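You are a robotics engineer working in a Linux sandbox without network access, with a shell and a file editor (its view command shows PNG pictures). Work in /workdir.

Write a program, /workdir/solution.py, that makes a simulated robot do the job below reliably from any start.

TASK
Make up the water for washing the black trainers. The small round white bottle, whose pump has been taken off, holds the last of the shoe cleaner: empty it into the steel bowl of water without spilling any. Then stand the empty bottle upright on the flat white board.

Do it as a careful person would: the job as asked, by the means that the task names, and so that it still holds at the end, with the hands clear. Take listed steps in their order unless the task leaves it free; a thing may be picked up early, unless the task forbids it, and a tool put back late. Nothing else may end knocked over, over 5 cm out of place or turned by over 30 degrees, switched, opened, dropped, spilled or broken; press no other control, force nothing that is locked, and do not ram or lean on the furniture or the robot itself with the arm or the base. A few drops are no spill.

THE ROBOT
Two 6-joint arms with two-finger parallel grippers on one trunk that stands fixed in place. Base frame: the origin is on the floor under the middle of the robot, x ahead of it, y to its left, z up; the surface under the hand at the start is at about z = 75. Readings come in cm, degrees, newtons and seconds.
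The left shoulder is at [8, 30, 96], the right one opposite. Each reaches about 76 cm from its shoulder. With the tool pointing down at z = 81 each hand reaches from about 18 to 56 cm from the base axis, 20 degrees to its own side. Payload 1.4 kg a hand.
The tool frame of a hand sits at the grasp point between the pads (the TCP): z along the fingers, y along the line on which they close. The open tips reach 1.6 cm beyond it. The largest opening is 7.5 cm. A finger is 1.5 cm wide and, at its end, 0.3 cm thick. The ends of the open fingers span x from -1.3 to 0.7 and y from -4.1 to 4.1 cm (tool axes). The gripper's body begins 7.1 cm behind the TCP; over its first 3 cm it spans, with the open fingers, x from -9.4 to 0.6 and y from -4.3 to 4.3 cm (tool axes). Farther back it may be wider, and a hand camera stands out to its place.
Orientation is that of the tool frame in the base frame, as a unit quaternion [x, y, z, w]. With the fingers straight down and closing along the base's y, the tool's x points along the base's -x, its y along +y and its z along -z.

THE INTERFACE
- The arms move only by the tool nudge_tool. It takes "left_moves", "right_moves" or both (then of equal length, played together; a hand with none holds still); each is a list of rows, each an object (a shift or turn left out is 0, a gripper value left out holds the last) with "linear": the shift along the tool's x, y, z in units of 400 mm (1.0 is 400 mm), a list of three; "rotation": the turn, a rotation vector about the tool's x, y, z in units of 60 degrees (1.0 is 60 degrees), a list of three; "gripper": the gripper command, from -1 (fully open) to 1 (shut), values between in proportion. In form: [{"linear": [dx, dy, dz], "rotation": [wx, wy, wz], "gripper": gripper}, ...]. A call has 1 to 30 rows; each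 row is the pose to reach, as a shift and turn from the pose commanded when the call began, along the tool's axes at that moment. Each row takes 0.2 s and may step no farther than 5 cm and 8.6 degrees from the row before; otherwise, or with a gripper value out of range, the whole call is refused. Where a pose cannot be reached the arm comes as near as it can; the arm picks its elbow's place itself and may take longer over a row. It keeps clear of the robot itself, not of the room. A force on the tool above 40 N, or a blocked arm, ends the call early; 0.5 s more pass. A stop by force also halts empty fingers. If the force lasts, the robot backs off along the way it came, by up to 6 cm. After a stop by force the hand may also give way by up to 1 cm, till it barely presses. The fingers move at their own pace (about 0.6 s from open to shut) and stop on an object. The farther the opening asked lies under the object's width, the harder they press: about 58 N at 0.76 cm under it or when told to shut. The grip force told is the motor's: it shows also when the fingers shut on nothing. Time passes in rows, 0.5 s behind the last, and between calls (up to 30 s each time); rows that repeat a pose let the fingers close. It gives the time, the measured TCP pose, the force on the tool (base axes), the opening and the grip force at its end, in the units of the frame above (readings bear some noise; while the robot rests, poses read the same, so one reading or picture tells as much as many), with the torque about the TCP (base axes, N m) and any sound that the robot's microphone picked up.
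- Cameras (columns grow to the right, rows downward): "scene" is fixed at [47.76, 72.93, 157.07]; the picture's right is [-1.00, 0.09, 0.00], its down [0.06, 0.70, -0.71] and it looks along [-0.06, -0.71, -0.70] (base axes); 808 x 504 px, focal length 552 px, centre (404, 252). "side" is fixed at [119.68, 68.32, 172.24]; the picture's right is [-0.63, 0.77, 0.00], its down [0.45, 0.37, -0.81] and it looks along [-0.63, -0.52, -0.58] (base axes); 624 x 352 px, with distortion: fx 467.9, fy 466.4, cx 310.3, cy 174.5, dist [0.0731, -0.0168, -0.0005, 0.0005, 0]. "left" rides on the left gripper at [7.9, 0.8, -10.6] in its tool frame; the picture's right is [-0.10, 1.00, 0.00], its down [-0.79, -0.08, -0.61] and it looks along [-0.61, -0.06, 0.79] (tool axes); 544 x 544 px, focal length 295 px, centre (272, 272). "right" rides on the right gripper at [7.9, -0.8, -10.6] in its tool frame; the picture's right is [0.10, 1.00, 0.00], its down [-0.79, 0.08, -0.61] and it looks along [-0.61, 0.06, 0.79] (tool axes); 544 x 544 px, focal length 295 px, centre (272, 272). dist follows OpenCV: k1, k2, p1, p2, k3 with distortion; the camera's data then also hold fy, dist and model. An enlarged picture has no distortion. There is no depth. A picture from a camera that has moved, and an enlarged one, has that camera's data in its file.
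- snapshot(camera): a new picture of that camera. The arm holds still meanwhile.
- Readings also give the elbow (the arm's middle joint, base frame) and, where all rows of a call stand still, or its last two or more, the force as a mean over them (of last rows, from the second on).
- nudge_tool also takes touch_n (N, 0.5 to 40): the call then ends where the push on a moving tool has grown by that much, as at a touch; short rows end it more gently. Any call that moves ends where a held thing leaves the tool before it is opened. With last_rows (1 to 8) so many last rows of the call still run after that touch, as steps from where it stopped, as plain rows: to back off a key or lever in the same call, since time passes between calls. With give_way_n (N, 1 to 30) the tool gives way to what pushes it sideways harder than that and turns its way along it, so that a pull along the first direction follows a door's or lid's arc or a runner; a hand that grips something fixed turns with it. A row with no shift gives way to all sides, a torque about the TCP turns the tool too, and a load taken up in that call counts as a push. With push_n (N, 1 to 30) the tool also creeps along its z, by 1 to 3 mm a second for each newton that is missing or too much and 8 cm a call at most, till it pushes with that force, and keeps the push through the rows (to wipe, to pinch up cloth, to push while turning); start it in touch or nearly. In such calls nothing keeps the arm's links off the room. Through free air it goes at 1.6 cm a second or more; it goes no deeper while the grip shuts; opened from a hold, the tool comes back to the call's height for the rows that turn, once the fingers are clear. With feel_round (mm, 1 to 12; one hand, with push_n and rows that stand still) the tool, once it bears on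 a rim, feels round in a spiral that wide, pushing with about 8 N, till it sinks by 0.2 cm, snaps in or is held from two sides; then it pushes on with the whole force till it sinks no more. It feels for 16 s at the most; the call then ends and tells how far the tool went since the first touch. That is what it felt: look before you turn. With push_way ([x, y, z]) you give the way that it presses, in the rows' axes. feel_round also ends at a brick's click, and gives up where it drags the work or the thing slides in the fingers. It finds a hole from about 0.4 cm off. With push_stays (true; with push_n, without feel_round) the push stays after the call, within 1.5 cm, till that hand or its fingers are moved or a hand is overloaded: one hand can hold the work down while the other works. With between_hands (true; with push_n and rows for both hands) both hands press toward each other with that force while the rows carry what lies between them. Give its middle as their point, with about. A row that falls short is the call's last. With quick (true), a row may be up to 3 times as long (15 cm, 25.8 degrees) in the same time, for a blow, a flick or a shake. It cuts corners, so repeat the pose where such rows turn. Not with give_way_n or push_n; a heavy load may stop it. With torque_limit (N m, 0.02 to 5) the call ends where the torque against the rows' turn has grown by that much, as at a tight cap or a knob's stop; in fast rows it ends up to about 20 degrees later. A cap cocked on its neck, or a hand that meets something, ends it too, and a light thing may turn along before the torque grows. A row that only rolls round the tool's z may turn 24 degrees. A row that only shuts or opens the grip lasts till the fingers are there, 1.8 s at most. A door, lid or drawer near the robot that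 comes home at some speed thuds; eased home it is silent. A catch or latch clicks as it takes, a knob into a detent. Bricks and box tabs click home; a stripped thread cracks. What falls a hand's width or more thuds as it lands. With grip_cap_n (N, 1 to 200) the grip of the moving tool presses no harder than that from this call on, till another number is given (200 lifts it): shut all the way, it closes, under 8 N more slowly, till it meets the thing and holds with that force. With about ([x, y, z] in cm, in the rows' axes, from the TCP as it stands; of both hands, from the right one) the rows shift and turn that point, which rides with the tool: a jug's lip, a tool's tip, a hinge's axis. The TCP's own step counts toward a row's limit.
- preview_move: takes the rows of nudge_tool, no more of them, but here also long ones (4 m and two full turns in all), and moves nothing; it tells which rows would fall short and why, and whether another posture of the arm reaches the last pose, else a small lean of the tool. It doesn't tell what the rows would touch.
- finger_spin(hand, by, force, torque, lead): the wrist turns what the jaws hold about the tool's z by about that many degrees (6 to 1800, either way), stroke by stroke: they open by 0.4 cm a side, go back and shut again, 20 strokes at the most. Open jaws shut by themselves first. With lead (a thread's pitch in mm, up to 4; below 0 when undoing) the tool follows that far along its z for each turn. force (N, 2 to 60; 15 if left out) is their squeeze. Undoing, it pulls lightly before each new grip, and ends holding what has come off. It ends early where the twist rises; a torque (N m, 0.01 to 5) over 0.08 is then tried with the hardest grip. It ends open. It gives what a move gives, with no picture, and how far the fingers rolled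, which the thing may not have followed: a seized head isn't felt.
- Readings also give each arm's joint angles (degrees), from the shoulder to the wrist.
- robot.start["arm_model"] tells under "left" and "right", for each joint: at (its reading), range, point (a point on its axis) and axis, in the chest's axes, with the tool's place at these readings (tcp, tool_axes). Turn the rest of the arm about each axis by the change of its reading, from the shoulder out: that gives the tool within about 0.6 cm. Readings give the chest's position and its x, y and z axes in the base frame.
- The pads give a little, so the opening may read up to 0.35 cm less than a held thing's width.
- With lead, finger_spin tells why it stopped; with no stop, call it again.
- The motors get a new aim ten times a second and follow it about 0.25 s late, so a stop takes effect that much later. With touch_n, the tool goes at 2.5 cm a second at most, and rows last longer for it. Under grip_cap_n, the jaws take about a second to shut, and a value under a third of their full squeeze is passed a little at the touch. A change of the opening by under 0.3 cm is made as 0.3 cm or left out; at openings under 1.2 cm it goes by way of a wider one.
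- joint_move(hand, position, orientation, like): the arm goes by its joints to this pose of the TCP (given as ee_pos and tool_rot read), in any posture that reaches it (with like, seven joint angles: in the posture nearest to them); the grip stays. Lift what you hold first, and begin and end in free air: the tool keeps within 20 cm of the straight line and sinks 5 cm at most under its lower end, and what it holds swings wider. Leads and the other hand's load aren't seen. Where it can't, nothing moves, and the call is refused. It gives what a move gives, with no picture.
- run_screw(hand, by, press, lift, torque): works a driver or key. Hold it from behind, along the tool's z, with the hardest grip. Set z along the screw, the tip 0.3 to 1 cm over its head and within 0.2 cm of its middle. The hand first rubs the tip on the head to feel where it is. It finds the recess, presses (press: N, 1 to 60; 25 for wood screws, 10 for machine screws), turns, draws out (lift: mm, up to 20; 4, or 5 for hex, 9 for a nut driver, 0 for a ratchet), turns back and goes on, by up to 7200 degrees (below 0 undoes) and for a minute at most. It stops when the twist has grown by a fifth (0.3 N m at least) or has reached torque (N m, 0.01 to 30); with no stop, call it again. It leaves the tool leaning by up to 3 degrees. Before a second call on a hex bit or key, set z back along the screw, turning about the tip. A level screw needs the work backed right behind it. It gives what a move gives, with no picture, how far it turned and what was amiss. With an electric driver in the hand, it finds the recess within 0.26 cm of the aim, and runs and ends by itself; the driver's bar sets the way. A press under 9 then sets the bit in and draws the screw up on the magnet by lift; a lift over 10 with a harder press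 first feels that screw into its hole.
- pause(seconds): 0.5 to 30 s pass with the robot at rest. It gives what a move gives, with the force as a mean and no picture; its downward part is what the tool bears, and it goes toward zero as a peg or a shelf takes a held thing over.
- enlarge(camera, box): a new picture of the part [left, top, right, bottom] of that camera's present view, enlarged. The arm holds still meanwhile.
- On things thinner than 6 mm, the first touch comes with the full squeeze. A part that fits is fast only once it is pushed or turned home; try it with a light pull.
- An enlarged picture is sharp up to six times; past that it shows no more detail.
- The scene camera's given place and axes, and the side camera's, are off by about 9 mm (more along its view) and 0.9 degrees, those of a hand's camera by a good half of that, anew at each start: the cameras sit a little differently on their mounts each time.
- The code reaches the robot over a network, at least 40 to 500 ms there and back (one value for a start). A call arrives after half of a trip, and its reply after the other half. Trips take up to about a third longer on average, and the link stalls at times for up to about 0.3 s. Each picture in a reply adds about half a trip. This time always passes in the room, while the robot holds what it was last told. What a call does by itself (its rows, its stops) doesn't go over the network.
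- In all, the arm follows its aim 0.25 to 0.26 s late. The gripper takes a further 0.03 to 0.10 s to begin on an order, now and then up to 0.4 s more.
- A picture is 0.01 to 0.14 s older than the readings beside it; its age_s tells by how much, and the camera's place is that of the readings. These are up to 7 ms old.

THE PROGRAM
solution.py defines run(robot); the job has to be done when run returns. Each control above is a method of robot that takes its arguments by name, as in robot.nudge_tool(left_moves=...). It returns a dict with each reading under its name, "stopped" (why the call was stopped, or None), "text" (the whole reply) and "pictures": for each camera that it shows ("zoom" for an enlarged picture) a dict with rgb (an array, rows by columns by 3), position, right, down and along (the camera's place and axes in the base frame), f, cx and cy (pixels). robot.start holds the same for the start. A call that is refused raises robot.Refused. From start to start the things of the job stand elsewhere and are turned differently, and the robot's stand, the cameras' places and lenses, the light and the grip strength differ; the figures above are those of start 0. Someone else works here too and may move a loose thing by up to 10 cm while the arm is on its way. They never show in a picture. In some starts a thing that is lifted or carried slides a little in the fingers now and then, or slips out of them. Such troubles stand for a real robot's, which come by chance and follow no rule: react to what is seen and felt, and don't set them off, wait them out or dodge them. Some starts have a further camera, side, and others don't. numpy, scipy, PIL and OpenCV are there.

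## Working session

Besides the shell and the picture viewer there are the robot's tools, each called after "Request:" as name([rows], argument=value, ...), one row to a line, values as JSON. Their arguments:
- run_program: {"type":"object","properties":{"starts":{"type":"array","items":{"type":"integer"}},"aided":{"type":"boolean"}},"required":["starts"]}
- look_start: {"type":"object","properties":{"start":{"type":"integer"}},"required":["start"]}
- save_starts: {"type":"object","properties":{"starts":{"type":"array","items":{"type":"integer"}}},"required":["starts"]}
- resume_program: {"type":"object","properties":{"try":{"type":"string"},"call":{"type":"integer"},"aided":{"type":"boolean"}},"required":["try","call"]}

Start 0 reads:
t: 0.0
left_ee_pos: [39.69, 30.01, 88.66]
left_tool_rot: [0.005, 1.0, 0.004, 0.001]
left_wrist_force: [0.3, -0.8, -0.2]
left_ft_torque: [-0.02, 0.02, -0.02]
left_width: 7.51
left_grip_force: 0.0
left_joint angles: [0.3, 26.6, 0.0, 93.1, 60.3, 90.5, -0.2]
left_elbow: [19.81, 29.9, 119.6]
right_ee_pos: [39.51, -29.97, 88.54]
right_tool_rot: [-0.005, 1.0, -0.003, -0.004]
right_wrist_force: [-1.1, 0.4, -0.3]
right_ft_torque: [-0.01, 0.03, -0.03]
right_width: 7.51
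right_grip_force: 0.1
right_joint angles: [0.3, 26.8, 0.0, 93.2, 60.5, 90.4, -0.3]
right_elbow: [19.89, -29.91, 119.61]
chest position: [-0.01, 0.01, 96.0]
chest axes: [[1.0, 0.0, 0.0], [0.0, 1.0, 0.0], [0.0, 0.0, 1.0]]
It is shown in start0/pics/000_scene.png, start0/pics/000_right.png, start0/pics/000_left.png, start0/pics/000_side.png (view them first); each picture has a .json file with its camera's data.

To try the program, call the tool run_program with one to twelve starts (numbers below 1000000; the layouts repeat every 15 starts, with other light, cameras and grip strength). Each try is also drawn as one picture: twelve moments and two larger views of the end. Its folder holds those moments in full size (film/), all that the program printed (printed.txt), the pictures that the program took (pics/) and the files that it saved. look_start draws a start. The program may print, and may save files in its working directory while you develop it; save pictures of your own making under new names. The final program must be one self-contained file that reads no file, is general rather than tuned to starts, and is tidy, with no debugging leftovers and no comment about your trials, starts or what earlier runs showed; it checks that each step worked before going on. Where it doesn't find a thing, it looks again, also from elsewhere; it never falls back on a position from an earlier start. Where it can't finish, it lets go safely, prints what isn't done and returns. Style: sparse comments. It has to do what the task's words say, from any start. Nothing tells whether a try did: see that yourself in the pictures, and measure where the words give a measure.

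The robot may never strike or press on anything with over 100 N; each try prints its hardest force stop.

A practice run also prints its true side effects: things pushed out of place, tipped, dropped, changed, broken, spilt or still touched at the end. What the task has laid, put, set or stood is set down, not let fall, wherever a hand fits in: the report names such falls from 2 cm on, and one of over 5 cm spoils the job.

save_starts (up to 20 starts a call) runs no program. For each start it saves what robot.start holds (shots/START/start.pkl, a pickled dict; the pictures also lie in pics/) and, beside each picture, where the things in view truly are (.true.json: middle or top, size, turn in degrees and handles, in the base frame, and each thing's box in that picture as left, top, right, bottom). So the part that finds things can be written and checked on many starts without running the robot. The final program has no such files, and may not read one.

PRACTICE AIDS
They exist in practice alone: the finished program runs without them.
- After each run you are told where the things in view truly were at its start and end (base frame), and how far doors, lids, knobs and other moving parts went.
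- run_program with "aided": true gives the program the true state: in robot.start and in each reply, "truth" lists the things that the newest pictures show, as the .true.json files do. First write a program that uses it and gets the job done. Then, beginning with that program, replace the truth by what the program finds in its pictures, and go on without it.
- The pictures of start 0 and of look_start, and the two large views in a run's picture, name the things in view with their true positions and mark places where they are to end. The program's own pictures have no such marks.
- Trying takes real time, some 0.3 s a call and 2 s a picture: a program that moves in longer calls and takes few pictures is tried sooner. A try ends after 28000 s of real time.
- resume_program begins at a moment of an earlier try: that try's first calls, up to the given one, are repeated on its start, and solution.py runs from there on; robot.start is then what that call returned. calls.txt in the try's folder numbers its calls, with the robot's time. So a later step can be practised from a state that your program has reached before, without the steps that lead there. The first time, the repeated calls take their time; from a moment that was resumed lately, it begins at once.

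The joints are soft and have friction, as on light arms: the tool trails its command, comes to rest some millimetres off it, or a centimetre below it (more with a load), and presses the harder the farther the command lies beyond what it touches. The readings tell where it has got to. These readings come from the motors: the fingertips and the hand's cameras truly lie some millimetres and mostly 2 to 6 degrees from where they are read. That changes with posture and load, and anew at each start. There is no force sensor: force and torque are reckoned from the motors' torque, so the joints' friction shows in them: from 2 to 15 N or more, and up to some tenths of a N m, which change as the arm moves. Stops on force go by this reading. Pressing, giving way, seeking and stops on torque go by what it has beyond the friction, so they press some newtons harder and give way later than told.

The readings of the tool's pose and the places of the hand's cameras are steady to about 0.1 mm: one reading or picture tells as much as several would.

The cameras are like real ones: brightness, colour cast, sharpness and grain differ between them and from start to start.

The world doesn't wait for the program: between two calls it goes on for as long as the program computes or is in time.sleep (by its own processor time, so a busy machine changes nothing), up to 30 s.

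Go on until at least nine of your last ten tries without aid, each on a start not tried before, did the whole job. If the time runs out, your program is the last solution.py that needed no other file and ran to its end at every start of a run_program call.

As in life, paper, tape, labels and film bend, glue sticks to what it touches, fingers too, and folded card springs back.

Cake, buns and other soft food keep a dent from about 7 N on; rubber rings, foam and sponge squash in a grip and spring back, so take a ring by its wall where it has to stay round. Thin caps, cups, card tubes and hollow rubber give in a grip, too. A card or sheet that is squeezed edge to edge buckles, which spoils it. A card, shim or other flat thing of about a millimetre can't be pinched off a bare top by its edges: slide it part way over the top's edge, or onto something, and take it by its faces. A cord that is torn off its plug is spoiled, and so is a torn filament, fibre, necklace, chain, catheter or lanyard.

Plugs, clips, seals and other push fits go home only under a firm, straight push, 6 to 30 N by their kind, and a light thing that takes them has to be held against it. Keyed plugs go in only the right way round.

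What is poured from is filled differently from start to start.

```bash
cd /workdir; ls -laR . | head -50; for f in start0/pics/*.json; do echo $f; cat $f; echo; done; python3 -V; nproc; free -g
```

```text
.:
total 16
drwxr-xr-x  4 agent agent 4096 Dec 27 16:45 .
drwxr-xr-x 22 root  root  4096 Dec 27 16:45 ..
drwxr-xr-x  2 agent agent 4096 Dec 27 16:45 pics
drwxr-xr-x  3 agent agent 4096 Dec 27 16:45 start0

./pics:
total 8
drwxr-xr-x 2 agent agent 4096 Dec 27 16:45 .
drwxr-xr-x 4 agent agent 4096 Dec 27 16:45 ..

./start0:
total 12
drwxr-xr-x 3 agent agent 4096 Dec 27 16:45 .
drwxr-xr-x 4 agent agent 4096 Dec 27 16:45 ..
drwxr-xr-x 2 agent agent 4096 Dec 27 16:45 pics

./start0/pics:
total 1708
drwxr-xr-x 2 agent agent   4096 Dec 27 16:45 .
drwxr-xr-x 3 agent agent   4096 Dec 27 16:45 ..
-rw-r--r-- 1 agent agent    195 Jan  1  1970 000_left.json
-rw-r--r-- 1 agent agent 416224 Jan  1  1970 000_left.png
-rw-r--r-- 1 agent agent    197 Jan  1  1970 000_right.json
-rw-r--r-- 1 agent agent 319538 Jan  1  1970 000_right.png
-rw-r--r-- 1 agent agent    194 Jan  1  1970 000_scene.json
-rw-r--r-- 1 agent agent 620101 Jan  1  1970 000_scene.png
-rw-r--r-- 1 agent agent    273 Jan  1  1970 000_side.json
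-rw-r--r-- 1 agent agent 359441 Jan  1  1970 000_side.png
start0/pics/000_left.json
{"position": [31.76, 30.8, 99.27], "right": [0.1065, 0.9943, 0.0076], "down": [0.7855, -0.0889, 0.6124], "along": [0.6096, -0.0593, -0.7905], "f": 294.6, "cx": 272.0, "cy": 272.0, "age_s": 0.026}
start0/pics/000_right.json
{"position": [31.68, -30.75, 99.22], "right": [-0.1072, 0.9942, -0.0067], "down": [0.7918, 0.0894, 0.6041], "along": [0.6012, 0.0595, -0.7969], "f": 294.6, "cx": 272.0, "cy": 272.0, "age_s": 0.045}
start0/pics/000_scene.json
{"position": [47.76, 72.93, 157.07], "right": [-0.996, 0.0895, 0.0], "down": [0.0626, 0.6968, -0.7146], "along": [-0.064, -0.7117, -0.6996], "f": 551.9, "cx": 404.0, "cy": 252.0, "age_s": 0.021}
start0/pics/000_side.json
{"position": [119.68, 68.32, 172.24], "right": [-0.633, 0.7742, 0.0], "down": [0.4501, 0.368, -0.8136], "along": [-0.6299, -0.515, -0.5814], "f": 467.9, "cx": 310.3, "cy": 174.5, "fy": 466.4, "dist": [0.0731, -0.0168, -0.0005, 0.0005, 0], "model": "radial", "age_s": 0.025}
Python 3.13.15
2
               total        used        free      shared  buff/cache   available
Mem:               3           0           3           0           0           3
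Swap:              0           0           0
```

View /workdir/start0/pics/000_scene.png

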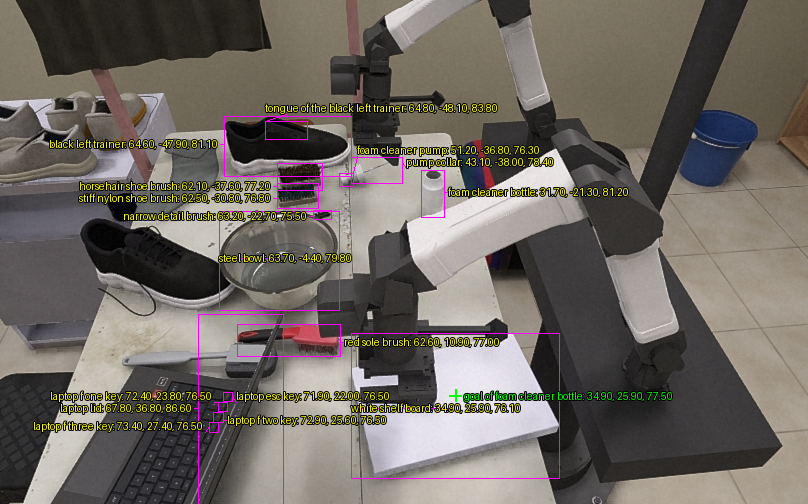

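View /workdir/start0/pics/000_right.png

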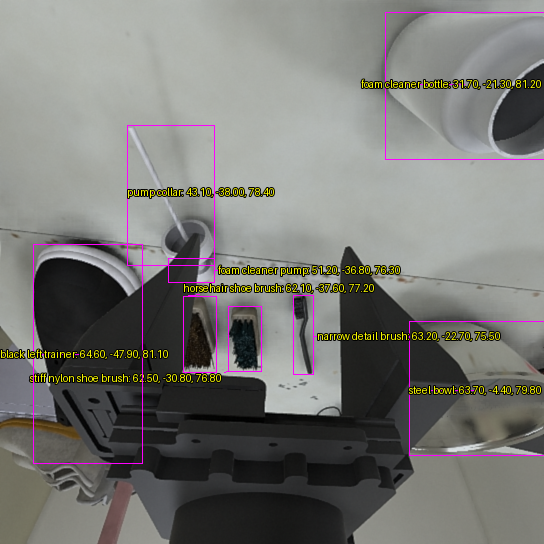

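View /workdir/start0/pics/000_left.png

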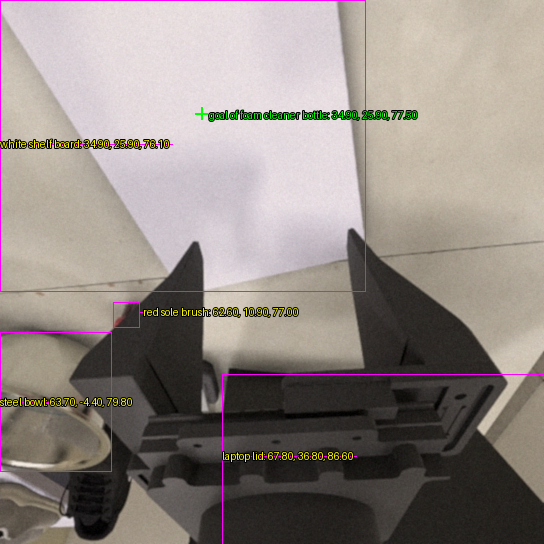

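View /workdir/start0/pics/000_side.png

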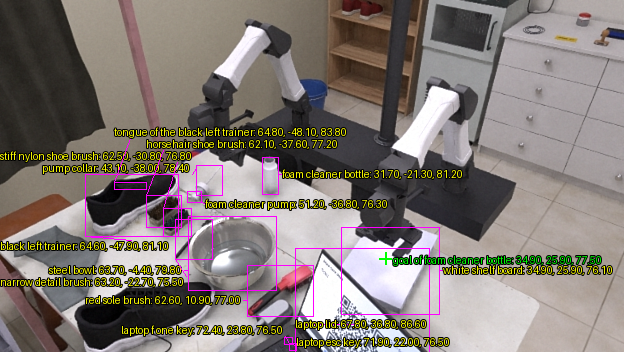

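Request:
save_starts(starts=[0,1,2,3,4,5,6,7,8,9,10,11,12,13,14,15,16,17,18,19])

```text
shots/0: start.pkl, pics/000_scene.true.json, pics/000_right.true.json, pics/000_left.true.json, pics/000_side.true.json
shots/1: start.pkl, pics/000_scene.true.json, pics/000_right.true.json, pics/000_left.true.json, pics/000_side.true.json
shots/2: start.pkl, pics/000_scene.true.json, pics/000_right.true.json, pics/000_left.true.json, pics/000_side.true.json
shots/3: start.pkl, pics/000_scene.true.json, pics/000_right.true.json, pics/000_left.true.json, pics/000_side.true.json
shots/4: start.pkl, pics/000_scene.true.json, pics/000_right.true.json, pics/000_left.true.json, pics/000_side.true.json
shots/5: start.pkl, pics/000_scene.true.json, pics/000_right.true.json, pics/000_left.true.json, pics/000_side.true.json
shots/6: start.pkl, pics/000_scene.true.json, pics/000_right.true.json, pics/000_left.true.json, pics/000_side.true.json
shots/7: start.pkl, pics/000_scene.true.json, pics/000_right.true.json, pics/000_left.true.json, pics/000_side.true.json
shots/8: start.pkl, pics/000_scene.true.json, pics/000_right.true.json, pics/000_left.true.json, pics/000_side.true.json
shots/9: start.pkl, pics/000_scene.true.json, pics/000_right.true.json, pics/000_left.true.json, pics/000_side.true.json
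shots/10: start.pkl, pics/000_scene.true.json, pics/000_right.true.json, pics/000_left.true.json, pics/000_side.true.json
shots/11: start.pkl, pics/000_scene.true.json, pics/000_right.true.json, pics/000_left.true.json, pics/000_side.true.json
shots/12: start.pkl, pics/000_scene.true.json, pics/000_right.true.json, pics/000_left.true.json, pics/000_side.true.json
shots/13: start.pkl, pics/000_scene.true.json, pics/000_right.true.json, pics/000_left.true.json, pics/000_side.true.json
shots/14: start.pkl, pics/000_scene.true.json, pics/000_right.true.json, pics/000_left.true.json, pics/000_side.true.json
shots/15: start.pkl, pics/000_scene.true.json, pics/000_right.true.json, pics/000_left.true.json, pics/000_side.true.json
shots/16: start.pkl, pics/000_scene.true.json, pics/000_right.true.json, pics/000_left.true.json, pics/000_side.true.json
shots/17: start.pkl, pics/000_scene.true.json, pics/000_right.true.json, pics/000_left.true.json, pics/000_side.true.json
shots/18: start.pkl, pics/000_scene.true.json, pics/000_right.true.json, pics/000_left.true.json, pics/000_side.true.json
shots/19: start.pkl, pics/000_scene.true.json, pics/000_right.true.json, pics/000_left.true.json, pics/000_side.true.json
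```

```bash
cd /workdir; ls shots/0 shots/0/pics; cat shots/0/pics/000_scene.true.json; echo; python3 -c "
import pickle,pprint
s=pickle.load(open('shots/0/start.pkl','rb'))
for k,v in s.items():
    if k=='pictures':
        for c,p in v.items(): print(c,{a:(b if a!='rgb' else b.shape) for a,b in p.items()})
    else: print(k,repr(v))
"; pip list 2>/dev/null
```

```text
shots/0:
pics
start.pkl

shots/0/pics:
000_left.json
000_left.png
000_left.true.json
000_right.json
000_right.png
000_right.true.json
000_scene.json
000_scene.png
000_scene.true.json
000_side.json
000_side.png
000_side.true.json
{"time_s": 0.0, "things": [{"name": "foam cleaner bottle", "centre": [31.7, -21.3, 81.2], "size": [4.9, 4.9, 12.4], "yaw": 50.0, "tilt": 0, "foot_top_z": [75.0, 87.3], "box": [421, 170, 444, 217]}, {"name": "steel bowl", "centre": [63.7, -4.4, 79.8], "size": [22.6, 22.3, 9.6], "yaw": 90.0, "tilt": 0, "foot_top_z": [75.0, 84.6], "box": [219, 211, 339, 310]}, {"name": "white shelf board", "centre": [34.9, 25.9, 76.1], "size": [30.0, 19.0, 2.2], "yaw": -171.0, "tilt": 0, "foot_top_z": [75.0, 77.2], "box": [351, 333, 559, 478]}, {"name": "pump collar", "centre": [43.1, -38.0, 78.4], "size": [4.4, 4.4, 13.2], "yaw": 142.0, "tilt": 103, "foot_top_z": [74.2, 82.6], "box": [351, 157, 402, 183]}, {"name": "foam cleaner pump", "centre": [51.2, -36.8, 76.3], "handles": [[52.2, -36.1, 76.2]], "moves": "slides", "axis": [-0.95, -0.2, 0.23], "now": -0.0, "shut_open": [0.0, 1.3], "box": [339, 173, 353, 186]}, {"name": "stiff nylon shoe brush", "centre": [62.5, -30.8, 76.8], "size": [3.1, 9.2, 3.6], "yaw": 99.0, "tilt": 0, "foot_top_z": [75.0, 78.6], "box": [277, 183, 318, 208]}, {"name": "horsehair shoe brush", "centre": [62.1, -37.6, 77.2], "size": [4.1, 9.8, 4.4], "yaw": 99.0, "tilt": 0, "foot_top_z":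 [75.0, 79.4], "box": [277, 163, 322, 190]}, {"name": "narrow detail brush", "centre": [63.2, -22.7, 75.5], "size": [1.6, 17.2, 1.0], "yaw": 107.0, "tilt": 0, "foot_top_z": [75.0, 76.0], "box": [313, 210, 331, 219]}, {"name": "laptop lid", "centre": [67.8, 36.8, 86.6], "handles": [[64.1, 37.8, 96.7]], "moves": "turns", "axis": [-0.27, -0.96, 0.0], "pivot": [71.9, 35.7, 76.6], "now": 111.0, "shut_open": [0.0, 111.0], "box": [198, 314, 283, 504]}, {"name": "red sole brush", "centre": [62.6, 10.9, 77.0], "size": [3.7, 19.2, 4.0], "yaw": 78.0, "tilt": 0, "foot_top_z": [75.0, 79.0], "box": [237, 324, 340, 356]}, {"name": "tongue of the black left trainer", "centre": [64.8, -48.1, 83.8], "handles": [[69.3, -47.5, 86.8]], "moves": "turns", "axis": [0.14, -0.99, 0.0], "pivot": [59.8, -48.8, 81.4], "now": -0.0, "shut_open": [0.0, 50.0], "box": [265, 121, 307, 139]}, {"name": "black left trainer", "centre": [64.6, -47.9, 81.1], "size": [11.2, 30.5, 12.2], "yaw": 98.0, "tilt": 0, "foot_top_z": [75.0, 87.2], "box": [224, 116, 351, 176]}, {"name": "laptop esc key", "centre": [71.9, 22.0, 76.5], "handles": [[71.9, 22.0, 76.6]], "moves": "slides", "axis": [0.0, 0.0, -1.0], "now": -0.0, "shut_open": [0.0, 0.2], "box": [223, 392, 232, 401]}, {"name": "laptop f one key", "centre": [72.4, 23.8, 76.5], "handles": [[72.4, 23.8, 76.6]], "moves": "slides", "axis": [0.0, 0.0, -1.0], "now": -0.0, "shut_open": [0.0, 0.2], "box": [218, 402, 227, 411]}, {"name": "laptop f two key", "centre": [72.9, 25.6, 76.5], "handles": [[72.9, 25.6, 76.6]], "moves": "slides", "axis": [0.0, 0.0, -1.0], "now": -0.0, "shut_open": [0.0, 0.2], "box": [213, 412, 223, 422]}, {"name": "laptop f three key", "centre": [73.4, 27.4, 76.5], "handles": [[73.4, 27.4, 76.6]], "moves": "slides", "axis": [0.0, 0.0, -1.0], "now":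 -0.0, "shut_open": [0.0, 0.2], "box": [209, 422, 218, 432]}]}
stopped None
text 't: 0.0\nleft_ee_pos: [39.69, 30.01, 88.66]\nleft_tool_rot: [0.005, 1.0, 0.004, 0.001]\nleft_wrist_force: [0.3, -0.8, -0.2]\nleft_ft_torque: [-0.02, 0.02, -0.02]\nleft_width: 7.51\nleft_grip_force: 0.0\nleft_joint angles: [0.3, 26.6, 0.0, 93.1, 60.3, 90.5, -0.2]\nleft_elbow: [19.81, 29.9, 119.6]\nright_ee_pos: [39.51, -29.97, 88.54]\nright_tool_rot: [-0.005, 1.0, -0.003, -0.004]\nright_wrist_force: [-1.1, 0.4, -0.3]\nright_ft_torque: [-0.01, 0.03, -0.03]\nright_width: 7.51\nright_grip_force: 0.1\nright_joint angles: [0.3, 26.8, 0.0, 93.2, 60.5, 90.4, -0.3]\nright_elbow: [19.89, -29.91, 119.61]\nchest position: [-0.01, 0.01, 96.0]\nchest axes: [[1.0, 0.0, 0.0], [0.0, 1.0, 0.0], [0.0, 0.0, 1.0]]'
t 0.0
left_ee_pos [39.69, 30.01, 88.66]
left_tool_rot [0.005, 1.0, 0.004, 0.001]
left_wrist_force [0.3, -0.8, -0.2]
left_ft_torque [-0.02, 0.02, -0.02]
left_width 7.51
left_grip_force 0.0
left_joint angles [0.3, 26.6, 0.0, 93.1, 60.3, 90.5, -0.2]
left_elbow [19.81, 29.9, 119.6]
right_ee_pos [39.51, -29.97, 88.54]
right_tool_rot [-0.005, 1.0, -0.003, -0.004]
right_wrist_force [-1.1, 0.4, -0.3]
right_ft_torque [-0.01, 0.03, -0.03]
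right_width 7.51
right_grip_force 0.1
right_joint angles [0.3, 26.8, 0.0, 93.2, 60.5, 90.4, -0.3]
right_elbow [19.89, -29.91, 119.61]
chest position [-0.01, 0.01, 96.0]
chest axes [[1.0, 0.0, 0.0], [0.0, 1.0, 0.0], [0.0, 0.0, 1.0]]
scene {'position': array([ 47.76,  72.93, 157.07]), 'right': array([-0.996 ,  0.0895,  0.    ]), 'down': array([ 0.0626,  0.6968, -0.7146]), 'along': array([-0.064 , -0.7117, -0.6996]), 'f': 551.9, 'cx': 404.0, 'cy': 252.0, 'age_s': 0.021, 'rgb': (504, 808, 3)}
right {'position': array([ 31.68, -30.75,  99.22]), 'right': array([-0.1072,  0.9942, -0.0067]), 'down': array([0.7918, 0.0894, 0.6041]), 'along': array([ 0.6012,  0.0595, -0.7969]), 'f': 294.6, 'cx': 272.0, 'cy': 272.0, 'age_s': 0.045, 'rgb': (544, 544, 3)}
left {'position': array([31.76, 30.8 , 99.27]), 'right': array([0.1065, 0.9943, 0.0076]), 'down': array([ 0.7855, -0.0889,  0.6124]), 'along': array([ 0.6096, -0.0593, -0.7905]), 'f': 294.6, 'cx': 272.0, 'cy': 272.0, 'age_s': 0.026, 'rgb': (544, 544, 3)}
side {'position': array([119.68,  68.32, 172.24]), 'right': array([-0.633 ,  0.7742,  0.    ]), 'down': array([ 0.4501,  0.368 , -0.8136]), 'along': array([-0.6299, -0.515 , -0.5814]), 'f': 467.9, 'cx': 310.3, 'cy': 174.5, 'fy': 466.4, 'dist': array([ 0.0731, -0.0168, -0.0005,  0.0005,  0.    ]), 'model': 'radial', 'age_s': 0.025, 'rgb': (352, 624, 3)}
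arm_model {'left': {'at': [0.27, 26.58, 0.0, 93.07, 60.28, 90.45, -0.25], 'range': [[-148.0, 173.0], [-88.0, 118.0], [0.0, 0.0], [2.0, 175.0], [-88.0, 88.0], [2.0, 178.0], [-118.0, 118.0]], 'point': [[6.0, 30.0, -4.09], [8.0, 29.99, 0.0], [8.0, 29.99, 0.0], [19.81, 29.93, 23.61], [44.07, 29.82, 16.7], [48.03, 29.8, 9.31], [44.08, 29.85, 5.77]], 'axis': [[0.0, 0.0, -1.0], [0.0047, 1.0, 0.0], [0.0, 0.0, 0.0], [0.0047, 1.0, 0.0], [0.0047, 1.0, 0.0], [1.0, -0.0047, 0.0012], [-0.0013, -0.0079, 1.0]], 'slides': [False, False, False, False, False, False, False], 'tcp': [39.7, 29.99, -7.33], 'tool_axes': [[-1.0, 0.009, -0.0012], [0.009, 0.9999, 0.0079], [0.0013, 0.0079, -1.0]]}, 'right': {'at': [0.27, 26.83, 0.0, 93.17, 60.53, 90.44, -0.29], 'range': [[-148.0, 173.0], [-88.0, 118.0], [0.0, 0.0], [2.0, 175.0], [-88.0, 88.0], [2.0, 178.0], [-118.0, 118.0]], 'point': [[6.0, -30.0, -4.09], [8.0, -29.99, 0.0], [8.0, -29.99, 0.0], [19.91, -29.93, 23.56], [44.13, -29.82, 16.51], [48.02, -29.8, 9.07], [44.03, -29.85, 5.58]], 'axis': [[0.0, 0.0, 1.0], [-0.0048, 1.0, 0.0], [0.0, 0.0, 0.0], [-0.0048, 1.0, 0.0], [-0.0048, 1.0, 0.0], [-0.9999, -0.0048, 0.0091], [-0.0091, -0.0077, -0.9999]], 'slides': [False, False, False, False, False, False, False], 'tcp': [39.51, -29.99, -7.48], 'tool_axes': [[-0.9999, -0.0099, 0.0092], [-0.0099, 0.9999, -0.0076], [-0.0091, -0.0077, -0.9999]]}}
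```

```bash
cd /workdir; cat > ov.py <<'E'
import pickle,json,numpy as np,cv2,glob
for i in range(20):
    s=pickle.load(open(f'shots/{i}/start.pkl','rb'))
    T={}
    for f in glob.glob(f'shots/{i}/pics/*.true.json'):
        d=json.load(open(f))
        L=d if isinstance(d,list) else d.get('things',d)
        for t in L: T[t['name']]=t
    print(i,list(s['pictures']),s['left_ee_pos'],s['right_ee_pos'],s.get('chest position'),s['pictures']['scene']['position'],s['pictures']['scene']['rgb'].shape,s['pictures']['scene']['f'])
    for n,t in T.items():
        if any(k in n for k in['bottle','bowl','board']): print('    ',{k:v for k,v in t.items() if k!='box'})
E
python3 ov.py
```

```text
0 ['scene', 'right', 'left', 'side'] [39.69, 30.01, 88.66] [39.51, -29.97, 88.54] [-0.01, 0.01, 96.0] [ 47.76  72.93 157.07] (504, 808, 3) 551.9
     {'name': 'foam cleaner bottle', 'centre': [31.7, -21.3, 81.2], 'size': [4.9, 4.9, 12.4], 'yaw': 50.0, 'tilt': 0, 'foot_top_z': [75.0, 87.3]}
     {'name': 'steel bowl', 'centre': [63.7, -4.4, 79.8], 'size': [22.6, 22.3, 9.6], 'yaw': 90.0, 'tilt': 0, 'foot_top_z': [75.0, 84.6]}
     {'name': 'white shelf board', 'centre': [34.9, 25.9, 76.1], 'size': [30.0, 19.0, 2.2], 'yaw': -171.0, 'tilt': 0, 'foot_top_z': [75.0, 77.2]}
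1 ['scene', 'right', 'left', 'side'] [39.76, 30.27, 88.55] [39.53, -30.27, 88.45] [-0.01, 0.0, 96.0] [120.15  -2.53 139.42] (504, 808, 3) 595.3
     {'name': 'foam cleaner bottle', 'centre': [44.7, -31.1, 81.2], 'size': [4.9, 4.9, 12.4], 'yaw': 9.0, 'tilt': 0, 'foot_top_z': [75.0, 87.3]}
     {'name': 'steel bowl', 'centre': [68.7, -4.4, 79.8], 'size': [22.6, 22.3, 9.6], 'yaw': 90.0, 'tilt': 0, 'foot_top_z': [75.0, 84.6]}
     {'name': 'white shelf board', 'centre': [39.4, 3.1, 76.1], 'size': [30.0, 19.0, 2.2], 'yaw': 68.0, 'tilt': 0, 'foot_top_z': [75.0, 77.2]}
2 ['scene', 'right', 'left', 'side'] [39.7, 30.01, 88.59] [39.75, -30.02, 88.44] [-0.01, 0.01, 95.99] [ 87.41  54.93 147.65] (504, 808, 3) 692.4
     {'name': 'foam cleaner bottle', 'centre': [35.4, -28.6, 81.2], 'size': [4.9, 4.9, 12.4], 'yaw': 142.0, 'tilt': 0, 'foot_top_z': [75.0, 87.3]}
     {'name': 'steel bowl', 'centre': [68.7, -4.4, 79.8], 'size': [22.6, 22.3, 9.6], 'yaw': 90.0, 'tilt': 0, 'foot_top_z': [75.0, 84.6]}
     {'name': 'white shelf board', 'centre': [44.8, 9.0, 76.1], 'size': [30.0, 19.0, 2.2], 'yaw': -87.0, 'tilt': 0, 'foot_top_z': [75.0, 77.2]}
3 ['scene', 'right', 'left', 'side'] [39.42, 29.98, 89.18] [39.82, -29.98, 88.43] [0.01, 0.0, 96.0] [141.57  28.06 164.7 ] (504, 808, 3) 692.4
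     {'name': 'foam cleaner bottle', 'centre': [39.6, -20.2, 81.2], 'size': [4.9, 4.9, 12.4], 'yaw': 58.0, 'tilt': 0, 'foot_top_z': [75.0, 87.3]}
     {'name': 'steel bowl', 'centre': [68.7, -4.4, 79.8], 'size': [22.6, 22.3, 9.6], 'yaw': 90.0, 'tilt': 0, 'foot_top_z': [75.0, 84.6]}
     {'name': 'white shelf board', 'centre': [39.2, 5.5, 76.1], 'size': [30.0, 19.0, 2.2], 'yaw': -2.0, 'tilt': 0, 'foot_top_z': [75.0, 77.2]}
4 ['scene', 'right', 'left', 'side'] [39.27, 30.01, 88.96] [39.86, -30.0, 88.44] [-0.0, -0.02, 95.99] [ 93.08  35.3  153.44] (504, 808, 3) 692.4
     {'name': 'foam cleaner bottle', 'centre': [28.7, -10.2, 81.2], 'size': [4.9, 4.9, 12.4], 'yaw': 156.0, 'tilt': 0, 'foot_top_z': [75.0, 87.3]}
     {'name': 'steel bowl', 'centre': [63.7, 0.6, 79.8], 'size': [22.6, 22.3, 9.6], 'yaw': 90.0, 'tilt': 0, 'foot_top_z': [75.0, 84.6]}
     {'name': 'white shelf board', 'centre': [32.7, 13.3, 76.1], 'size': [30.0, 19.0, 2.2], 'yaw': 179.0, 'tilt': 0, 'foot_top_z': [75.0, 77.2]}
5 ['scene', 'right', 'left', 'side'] [39.62, 30.19, 88.51] [39.69, -30.28, 88.44] [-0.01, 0.0, 96.0] [ 86.52  43.38 158.6 ] (504, 808, 3) 692.4
     {'name': 'foam cleaner bottle', 'centre': [48.1, -26.7, 81.2], 'size': [4.9, 4.9, 12.4], 'yaw': -15.0, 'tilt': 0, 'foot_top_z': [75.0, 87.3]}
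     {'name': 'steel bowl', 'centre': [68.7, -4.4, 79.8], 'size': [22.6, 22.3, 9.6], 'yaw': 90.0, 'tilt': 0, 'foot_top_z': [75.0, 84.6]}
     {'name': 'white shelf board', 'centre': [38.3, 4.7, 76.1], 'size': [30.0, 19.0, 2.2], 'yaw': 70.0, 'tilt': 0, 'foot_top_z': [75.0, 77.2]}
6 ['scene', 'right', 'left', 'side'] [39.82, 29.91, 88.49] [39.71, -30.31, 88.44] [0.0, -0.01, 96.01] [ 72.33 -47.55 165.48] (504, 808, 3) 573.7
     {'name': 'foam cleaner bottle', 'centre': [47.8, -19.2, 81.2], 'size': [4.9, 4.9, 12.4], 'yaw': -165.0, 'tilt': 0, 'foot_top_z': [75.0, 87.3]}
     {'name': 'steel bowl', 'centre': [68.7, -9.4, 79.8], 'size': [22.6, 22.3, 9.6], 'yaw': 90.0, 'tilt': 0, 'foot_top_z': [75.0, 84.6]}
     {'name': 'white shelf board', 'centre': [40.3, 3.5, 76.1], 'size': [30.0, 19.0, 2.2], 'yaw': -103.0, 'tilt': 0, 'foot_top_z': [75.0, 77.2]}
7 ['scene', 'right', 'left', 'side'] [39.61, 30.03, 88.5] [39.86, -30.31, 88.47] [-0.0, -0.0, 96.0] [110.23  44.48 142.82] (504, 808, 3) 692.4
     {'name': 'foam cleaner bottle', 'centre': [40.0, -22.2, 81.2], 'size': [4.9, 4.9, 12.4], 'yaw': 9.0, 'tilt': 0, 'foot_top_z': [75.0, 87.3]}
     {'name': 'steel bowl', 'centre': [68.7, -4.4, 79.8], 'size': [22.6, 22.3, 9.6], 'yaw': 90.0, 'tilt': 0, 'foot_top_z': [75.0, 84.6]}
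     {'name': 'white shelf board', 'centre': [39.3, 15.0, 76.1], 'size': [30.0, 19.0, 2.2], 'yaw': 72.0, 'tilt': 0, 'foot_top_z': [75.0, 77.2]}
8 ['scene', 'right', 'left', 'side'] [39.37, 29.87, 89.14] [39.72, -29.96, 88.45] [0.01, -0.0, 95.98] [ 90.94  57.9  143.43] (504, 808, 3) 692.4
     {'name': 'foam cleaner bottle', 'centre': [49.4, -21.4, 81.2], 'size': [4.9, 4.9, 12.4], 'yaw': 84.0, 'tilt': 0, 'foot_top_z': [75.0, 87.3]}
     {'name': 'steel bowl', 'centre': [73.7, -4.4, 79.8], 'size': [22.6, 22.3, 9.6], 'yaw': 90.0, 'tilt': 0, 'foot_top_z': [75.0, 84.6]}
     {'name': 'white shelf board', 'centre': [48.2, 7.1, 76.1], 'size': [30.0, 19.0, 2.2], 'yaw': 91.0, 'tilt': 0, 'foot_top_z': [75.0, 77.2]}
9 ['scene', 'right', 'left', 'side'] [39.65, 29.99, 88.51] [39.71, -30.24, 88.45] [0.0, -0.01, 96.0] [100.26  64.81 149.15] (504, 808, 3) 692.4
     {'name': 'foam cleaner bottle', 'centre': [53.0, -17.1, 81.2], 'size': [4.9, 4.9, 12.4], 'yaw': 39.0, 'tilt': 0, 'foot_top_z': [75.0, 87.3]}
     {'name': 'steel bowl', 'centre': [68.7, 0.6, 79.8], 'size': [22.6, 22.3, 9.6], 'yaw': 90.0, 'tilt': 0, 'foot_top_z': [75.0, 84.6]}
     {'name': 'white shelf board', 'centre': [38.4, 29.6, 76.1], 'size': [30.0, 19.0, 2.2], 'yaw': -79.0, 'tilt': 0, 'foot_top_z': [75.0, 77.2]}
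10 ['scene', 'right', 'left', 'side'] [39.7, 29.95, 88.55] [26.59, -59.18, 88.4] [-0.0, 0.01, 95.99] [ 34.87 130.61 187.86] (504, 808, 3) 692.4
     {'name': 'foam cleaner bottle', 'centre': [49.5, -29.2, 81.2], 'size': [4.9, 4.9, 12.4], 'yaw': 62.0, 'tilt': 0, 'foot_top_z': [75.0, 87.3]}
     {'name': 'steel bowl', 'centre': [68.7, -4.4, 79.8], 'size': [22.6, 22.3, 9.6], 'yaw': 90.0, 'tilt': 0, 'foot_top_z': [75.0, 84.6]}
     {'name': 'white shelf board', 'centre': [37.1, 10.0, 76.1], 'size': [30.0, 19.0, 2.2], 'yaw': 101.0, 'tilt': 0, 'foot_top_z': [75.0, 77.2]}
11 ['scene', 'right', 'left', 'side'] [39.36, 30.04, 88.79] [39.84, -29.98, 88.44] [0.01, -0.01, 95.99] [114.27  38.76 144.1 ] (504, 808, 3) 692.4
     {'name': 'foam cleaner bottle', 'centre': [54.6, -25.1, 81.2], 'size': [4.9, 4.9, 12.4], 'yaw': 40.0, 'tilt': 0, 'foot_top_z': [75.0, 87.3]}
     {'name': 'steel bowl', 'centre': [73.7, -9.4, 79.8], 'size': [22.6, 22.3, 9.6], 'yaw': 90.0, 'tilt': 0, 'foot_top_z': [75.0, 84.6]}
     {'name': 'white shelf board', 'centre': [49.3, 11.8, 76.1], 'size': [30.0, 19.0, 2.2], 'yaw': 80.0, 'tilt': 0, 'foot_top_z': [75.0, 77.2]}
12 ['scene', 'right', 'left', 'side'] [39.73, 29.91, 88.5] [39.71, -29.99, 88.43] [-0.01, 0.0, 96.0] [ 24.26 -57.54 158.6 ] (504, 808, 3) 606.3
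     {'name': 'foam cleaner bottle', 'centre': [32.5, -19.6, 81.2], 'size': [4.9, 4.9, 12.4], 'yaw': 81.0, 'tilt': 0, 'foot_top_z': [75.0, 87.3]}
     {'name': 'steel bowl', 'centre': [68.7, -4.4, 79.8], 'size': [22.6, 22.3, 9.6], 'yaw': 90.0, 'tilt': 0, 'foot_top_z': [75.0, 84.6]}
     {'name': 'white shelf board', 'centre': [41.1, 23.9, 76.1], 'size': [30.0, 19.0, 2.2], 'yaw': -103.0, 'tilt': 0, 'foot_top_z': [75.0, 77.2]}
13 ['scene', 'right', 'left', 'side'] [39.75, 29.98, 89.41] [40.16, -30.29, 88.98] [-0.01, 0.01, 96.01] [115.95  26.72 140.25] (504, 808, 3) 692.4
     {'name': 'foam cleaner bottle', 'centre': [47.7, -28.2, 81.2], 'size': [4.9, 4.9, 12.4], 'yaw': -157.0, 'tilt': 0, 'foot_top_z': [75.0, 87.3]}
     {'name': 'steel bowl', 'centre': [68.7, -4.4, 79.8], 'size': [22.6, 22.3, 9.6], 'yaw': 90.0, 'tilt': 0, 'foot_top_z': [75.0, 84.6]}
     {'name': 'white shelf board', 'centre': [38.1, 9.7, 76.1], 'size': [30.0, 19.0, 2.2], 'yaw': -78.0, 'tilt': 0, 'foot_top_z': [75.0, 77.2]}
14 ['scene', 'right', 'left', 'side'] [39.82, 29.95, 88.51] [39.44, -29.98, 88.45] [0.01, 0.03, 96.01] [107.88 122.92 192.99] (504, 808, 3) 692.4
     {'name': 'foam cleaner bottle', 'centre': [39.5, -11.9, 81.2], 'size': [4.9, 4.9, 12.4], 'yaw': 146.0, 'tilt': 0, 'foot_top_z': [75.0, 87.3]}
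     {'name': 'steel bowl', 'centre': [68.7, 0.6, 79.8], 'size': [22.6, 22.3, 9.6], 'yaw': 90.0, 'tilt': 0, 'foot_top_z': [75.0, 84.6]}
     {'name': 'white shelf board', 'centre': [44.5, 24.8, 76.1], 'size': [30.0, 19.0, 2.2], 'yaw': 91.0, 'tilt': 0, 'foot_top_z': [75.0, 77.2]}
15 ['scene', 'right', 'left', 'side'] [39.73, 30.27, 88.57] [39.45, -30.13, 88.48] [0.01, 0.01, 95.99] [ 22.11 -58.32 162.35] (504, 808, 3) 641.2
     {'name': 'foam cleaner bottle', 'centre': [31.7, -21.3, 81.2], 'size': [4.9, 4.9, 12.4], 'yaw': 50.0, 'tilt': 0, 'foot_top_z': [75.0, 87.3]}
     {'name': 'steel bowl', 'centre': [63.7, -4.4, 79.8], 'size': [22.6, 22.3, 9.6], 'yaw': 90.0, 'tilt': 0, 'foot_top_z': [75.0, 84.6]}
     {'name': 'white shelf board', 'centre': [34.9, 25.9, 76.1], 'size': [30.0, 19.0, 2.2], 'yaw': -171.0, 'tilt': 0, 'foot_top_z': [75.0, 77.2]}
16 ['scene', 'right', 'left', 'side'] [39.7, 30.02, 88.53] [39.52, -30.26, 88.45] [-0.02, -0.01, 95.99] [106.34  32.46 146.87] (504, 808, 3) 692.4
     {'name': 'foam cleaner bottle', 'centre': [44.7, -31.1, 81.2], 'size': [4.9, 4.9, 12.4], 'yaw': 9.0, 'tilt': 0, 'foot_top_z': [75.0, 87.3]}
     {'name': 'steel bowl', 'centre': [68.7, -4.4, 79.8], 'size': [22.6, 22.3, 9.6], 'yaw': 90.0, 'tilt': 0, 'foot_top_z': [75.0, 84.6]}
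     {'name': 'white shelf board', 'centre': [39.4, 3.1, 76.1], 'size': [30.0, 19.0, 2.2], 'yaw': 68.0, 'tilt': 0, 'foot_top_z': [75.0, 77.2]}
17 ['scene', 'right', 'left', 'side'] [39.66, 30.04, 88.64] [39.75, -30.0, 88.49] [0.0, -0.01, 96.02] [ 97.46  80.97 169.99] (504, 808, 3) 692.4
     {'name': 'foam cleaner bottle', 'centre': [35.4, -28.6, 81.2], 'size': [4.9, 4.9, 12.4], 'yaw': 142.0, 'tilt': 0, 'foot_top_z': [75.0, 87.3]}
     {'name': 'steel bowl', 'centre': [68.7, -4.4, 79.8], 'size': [22.6, 22.3, 9.6], 'yaw': 90.0, 'tilt': 0, 'foot_top_z': [75.0, 84.6]}
     {'name': 'white shelf board', 'centre': [44.8, 9.0, 76.1], 'size': [30.0, 19.0, 2.2], 'yaw': -87.0, 'tilt': 0, 'foot_top_z': [75.0, 77.2]}
18 ['scene', 'right', 'left', 'side'] [39.41, 29.95, 89.09] [39.81, -30.05, 88.46] [0.01, 0.01, 96.01] [140.27  35.6  162.72] (504, 808, 3) 692.4
     {'name': 'foam cleaner bottle', 'centre': [39.6, -20.2, 81.2], 'size': [4.9, 4.9, 12.4], 'yaw': 58.0, 'tilt': 0, 'foot_top_z': [75.0, 87.3]}
     {'name': 'steel bowl', 'centre': [68.7, -4.4, 79.8], 'size': [22.6, 22.3, 9.6], 'yaw': 90.0, 'tilt': 0, 'foot_top_z': [75.0, 84.6]}
     {'name': 'white shelf board', 'centre': [39.2, 5.5, 76.1], 'size': [30.0, 19.0, 2.2], 'yaw': -2.0, 'tilt': 0, 'foot_top_z': [75.0, 77.2]}
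19 ['scene', 'right', 'left', 'side'] [39.36, 29.76, 89.21] [39.85, -30.27, 88.46] [-0.0, 0.02, 96.01] [ 66.81  48.04 162.32] (504, 808, 3) 692.4
     {'name': 'foam cleaner bottle', 'centre': [28.7, -10.2, 81.2], 'size': [4.9, 4.9, 12.4], 'yaw': 156.0, 'tilt': 0, 'foot_top_z': [75.0, 87.3]}
     {'name': 'steel bowl', 'centre': [63.7, 0.6, 79.8], 'size': [22.6, 22.3, 9.6], 'yaw': 90.0, 'tilt': 0, 'foot_top_z': [75.0, 84.6]}
     {'name': 'white shelf board', 'centre': [32.7, 13.3, 76.1], 'size': [30.0, 19.0, 2.2], 'yaw': 179.0, 'tilt': 0, 'foot_top_z': [75.0, 77.2]}
```

```bash
cd /workdir; mkdir -p v; cat > mont.py <<'E'
import pickle,numpy as np,cv2,sys
def mont(ims,cols,w):
    out=[]
    h=int(w*ims[0].shape[0]/ims[0].shape[1])
    for im in ims: out.append(cv2.resize(im,(w,h),interpolation=cv2.INTER_AREA))
    while len(out)%cols: out.append(np.zeros_like(out[0]))
    return np.vstack([np.hstack(out[i:i+cols]) for i in range(0,len(out),cols)])
if __name__=='__main__':
  for name,rng in (('a',range(0,6)),('b',range(6,12)),('c',range(12,18))):
    ims=[]
    for i in rng:
        s=pickle.load(open(f'shots/{i}/start.pkl','rb'))
        im=s['pictures']['scene']['rgb'][:,:,::-1].copy()
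        cv2.putText(im,str(i),(5,25),0,1,(0,255,255),2)
        ims.append(im)
    cv2.imwrite(f'v/scene_{name}.png',mont(ims,2,808))
E
python3 mont.py; python3 -c "
import cv2,scipy,numpy;print(cv2.__version__,scipy.__version__,numpy.__version__)"
```

```text
4.12.0 1.16.1 2.3.5
```

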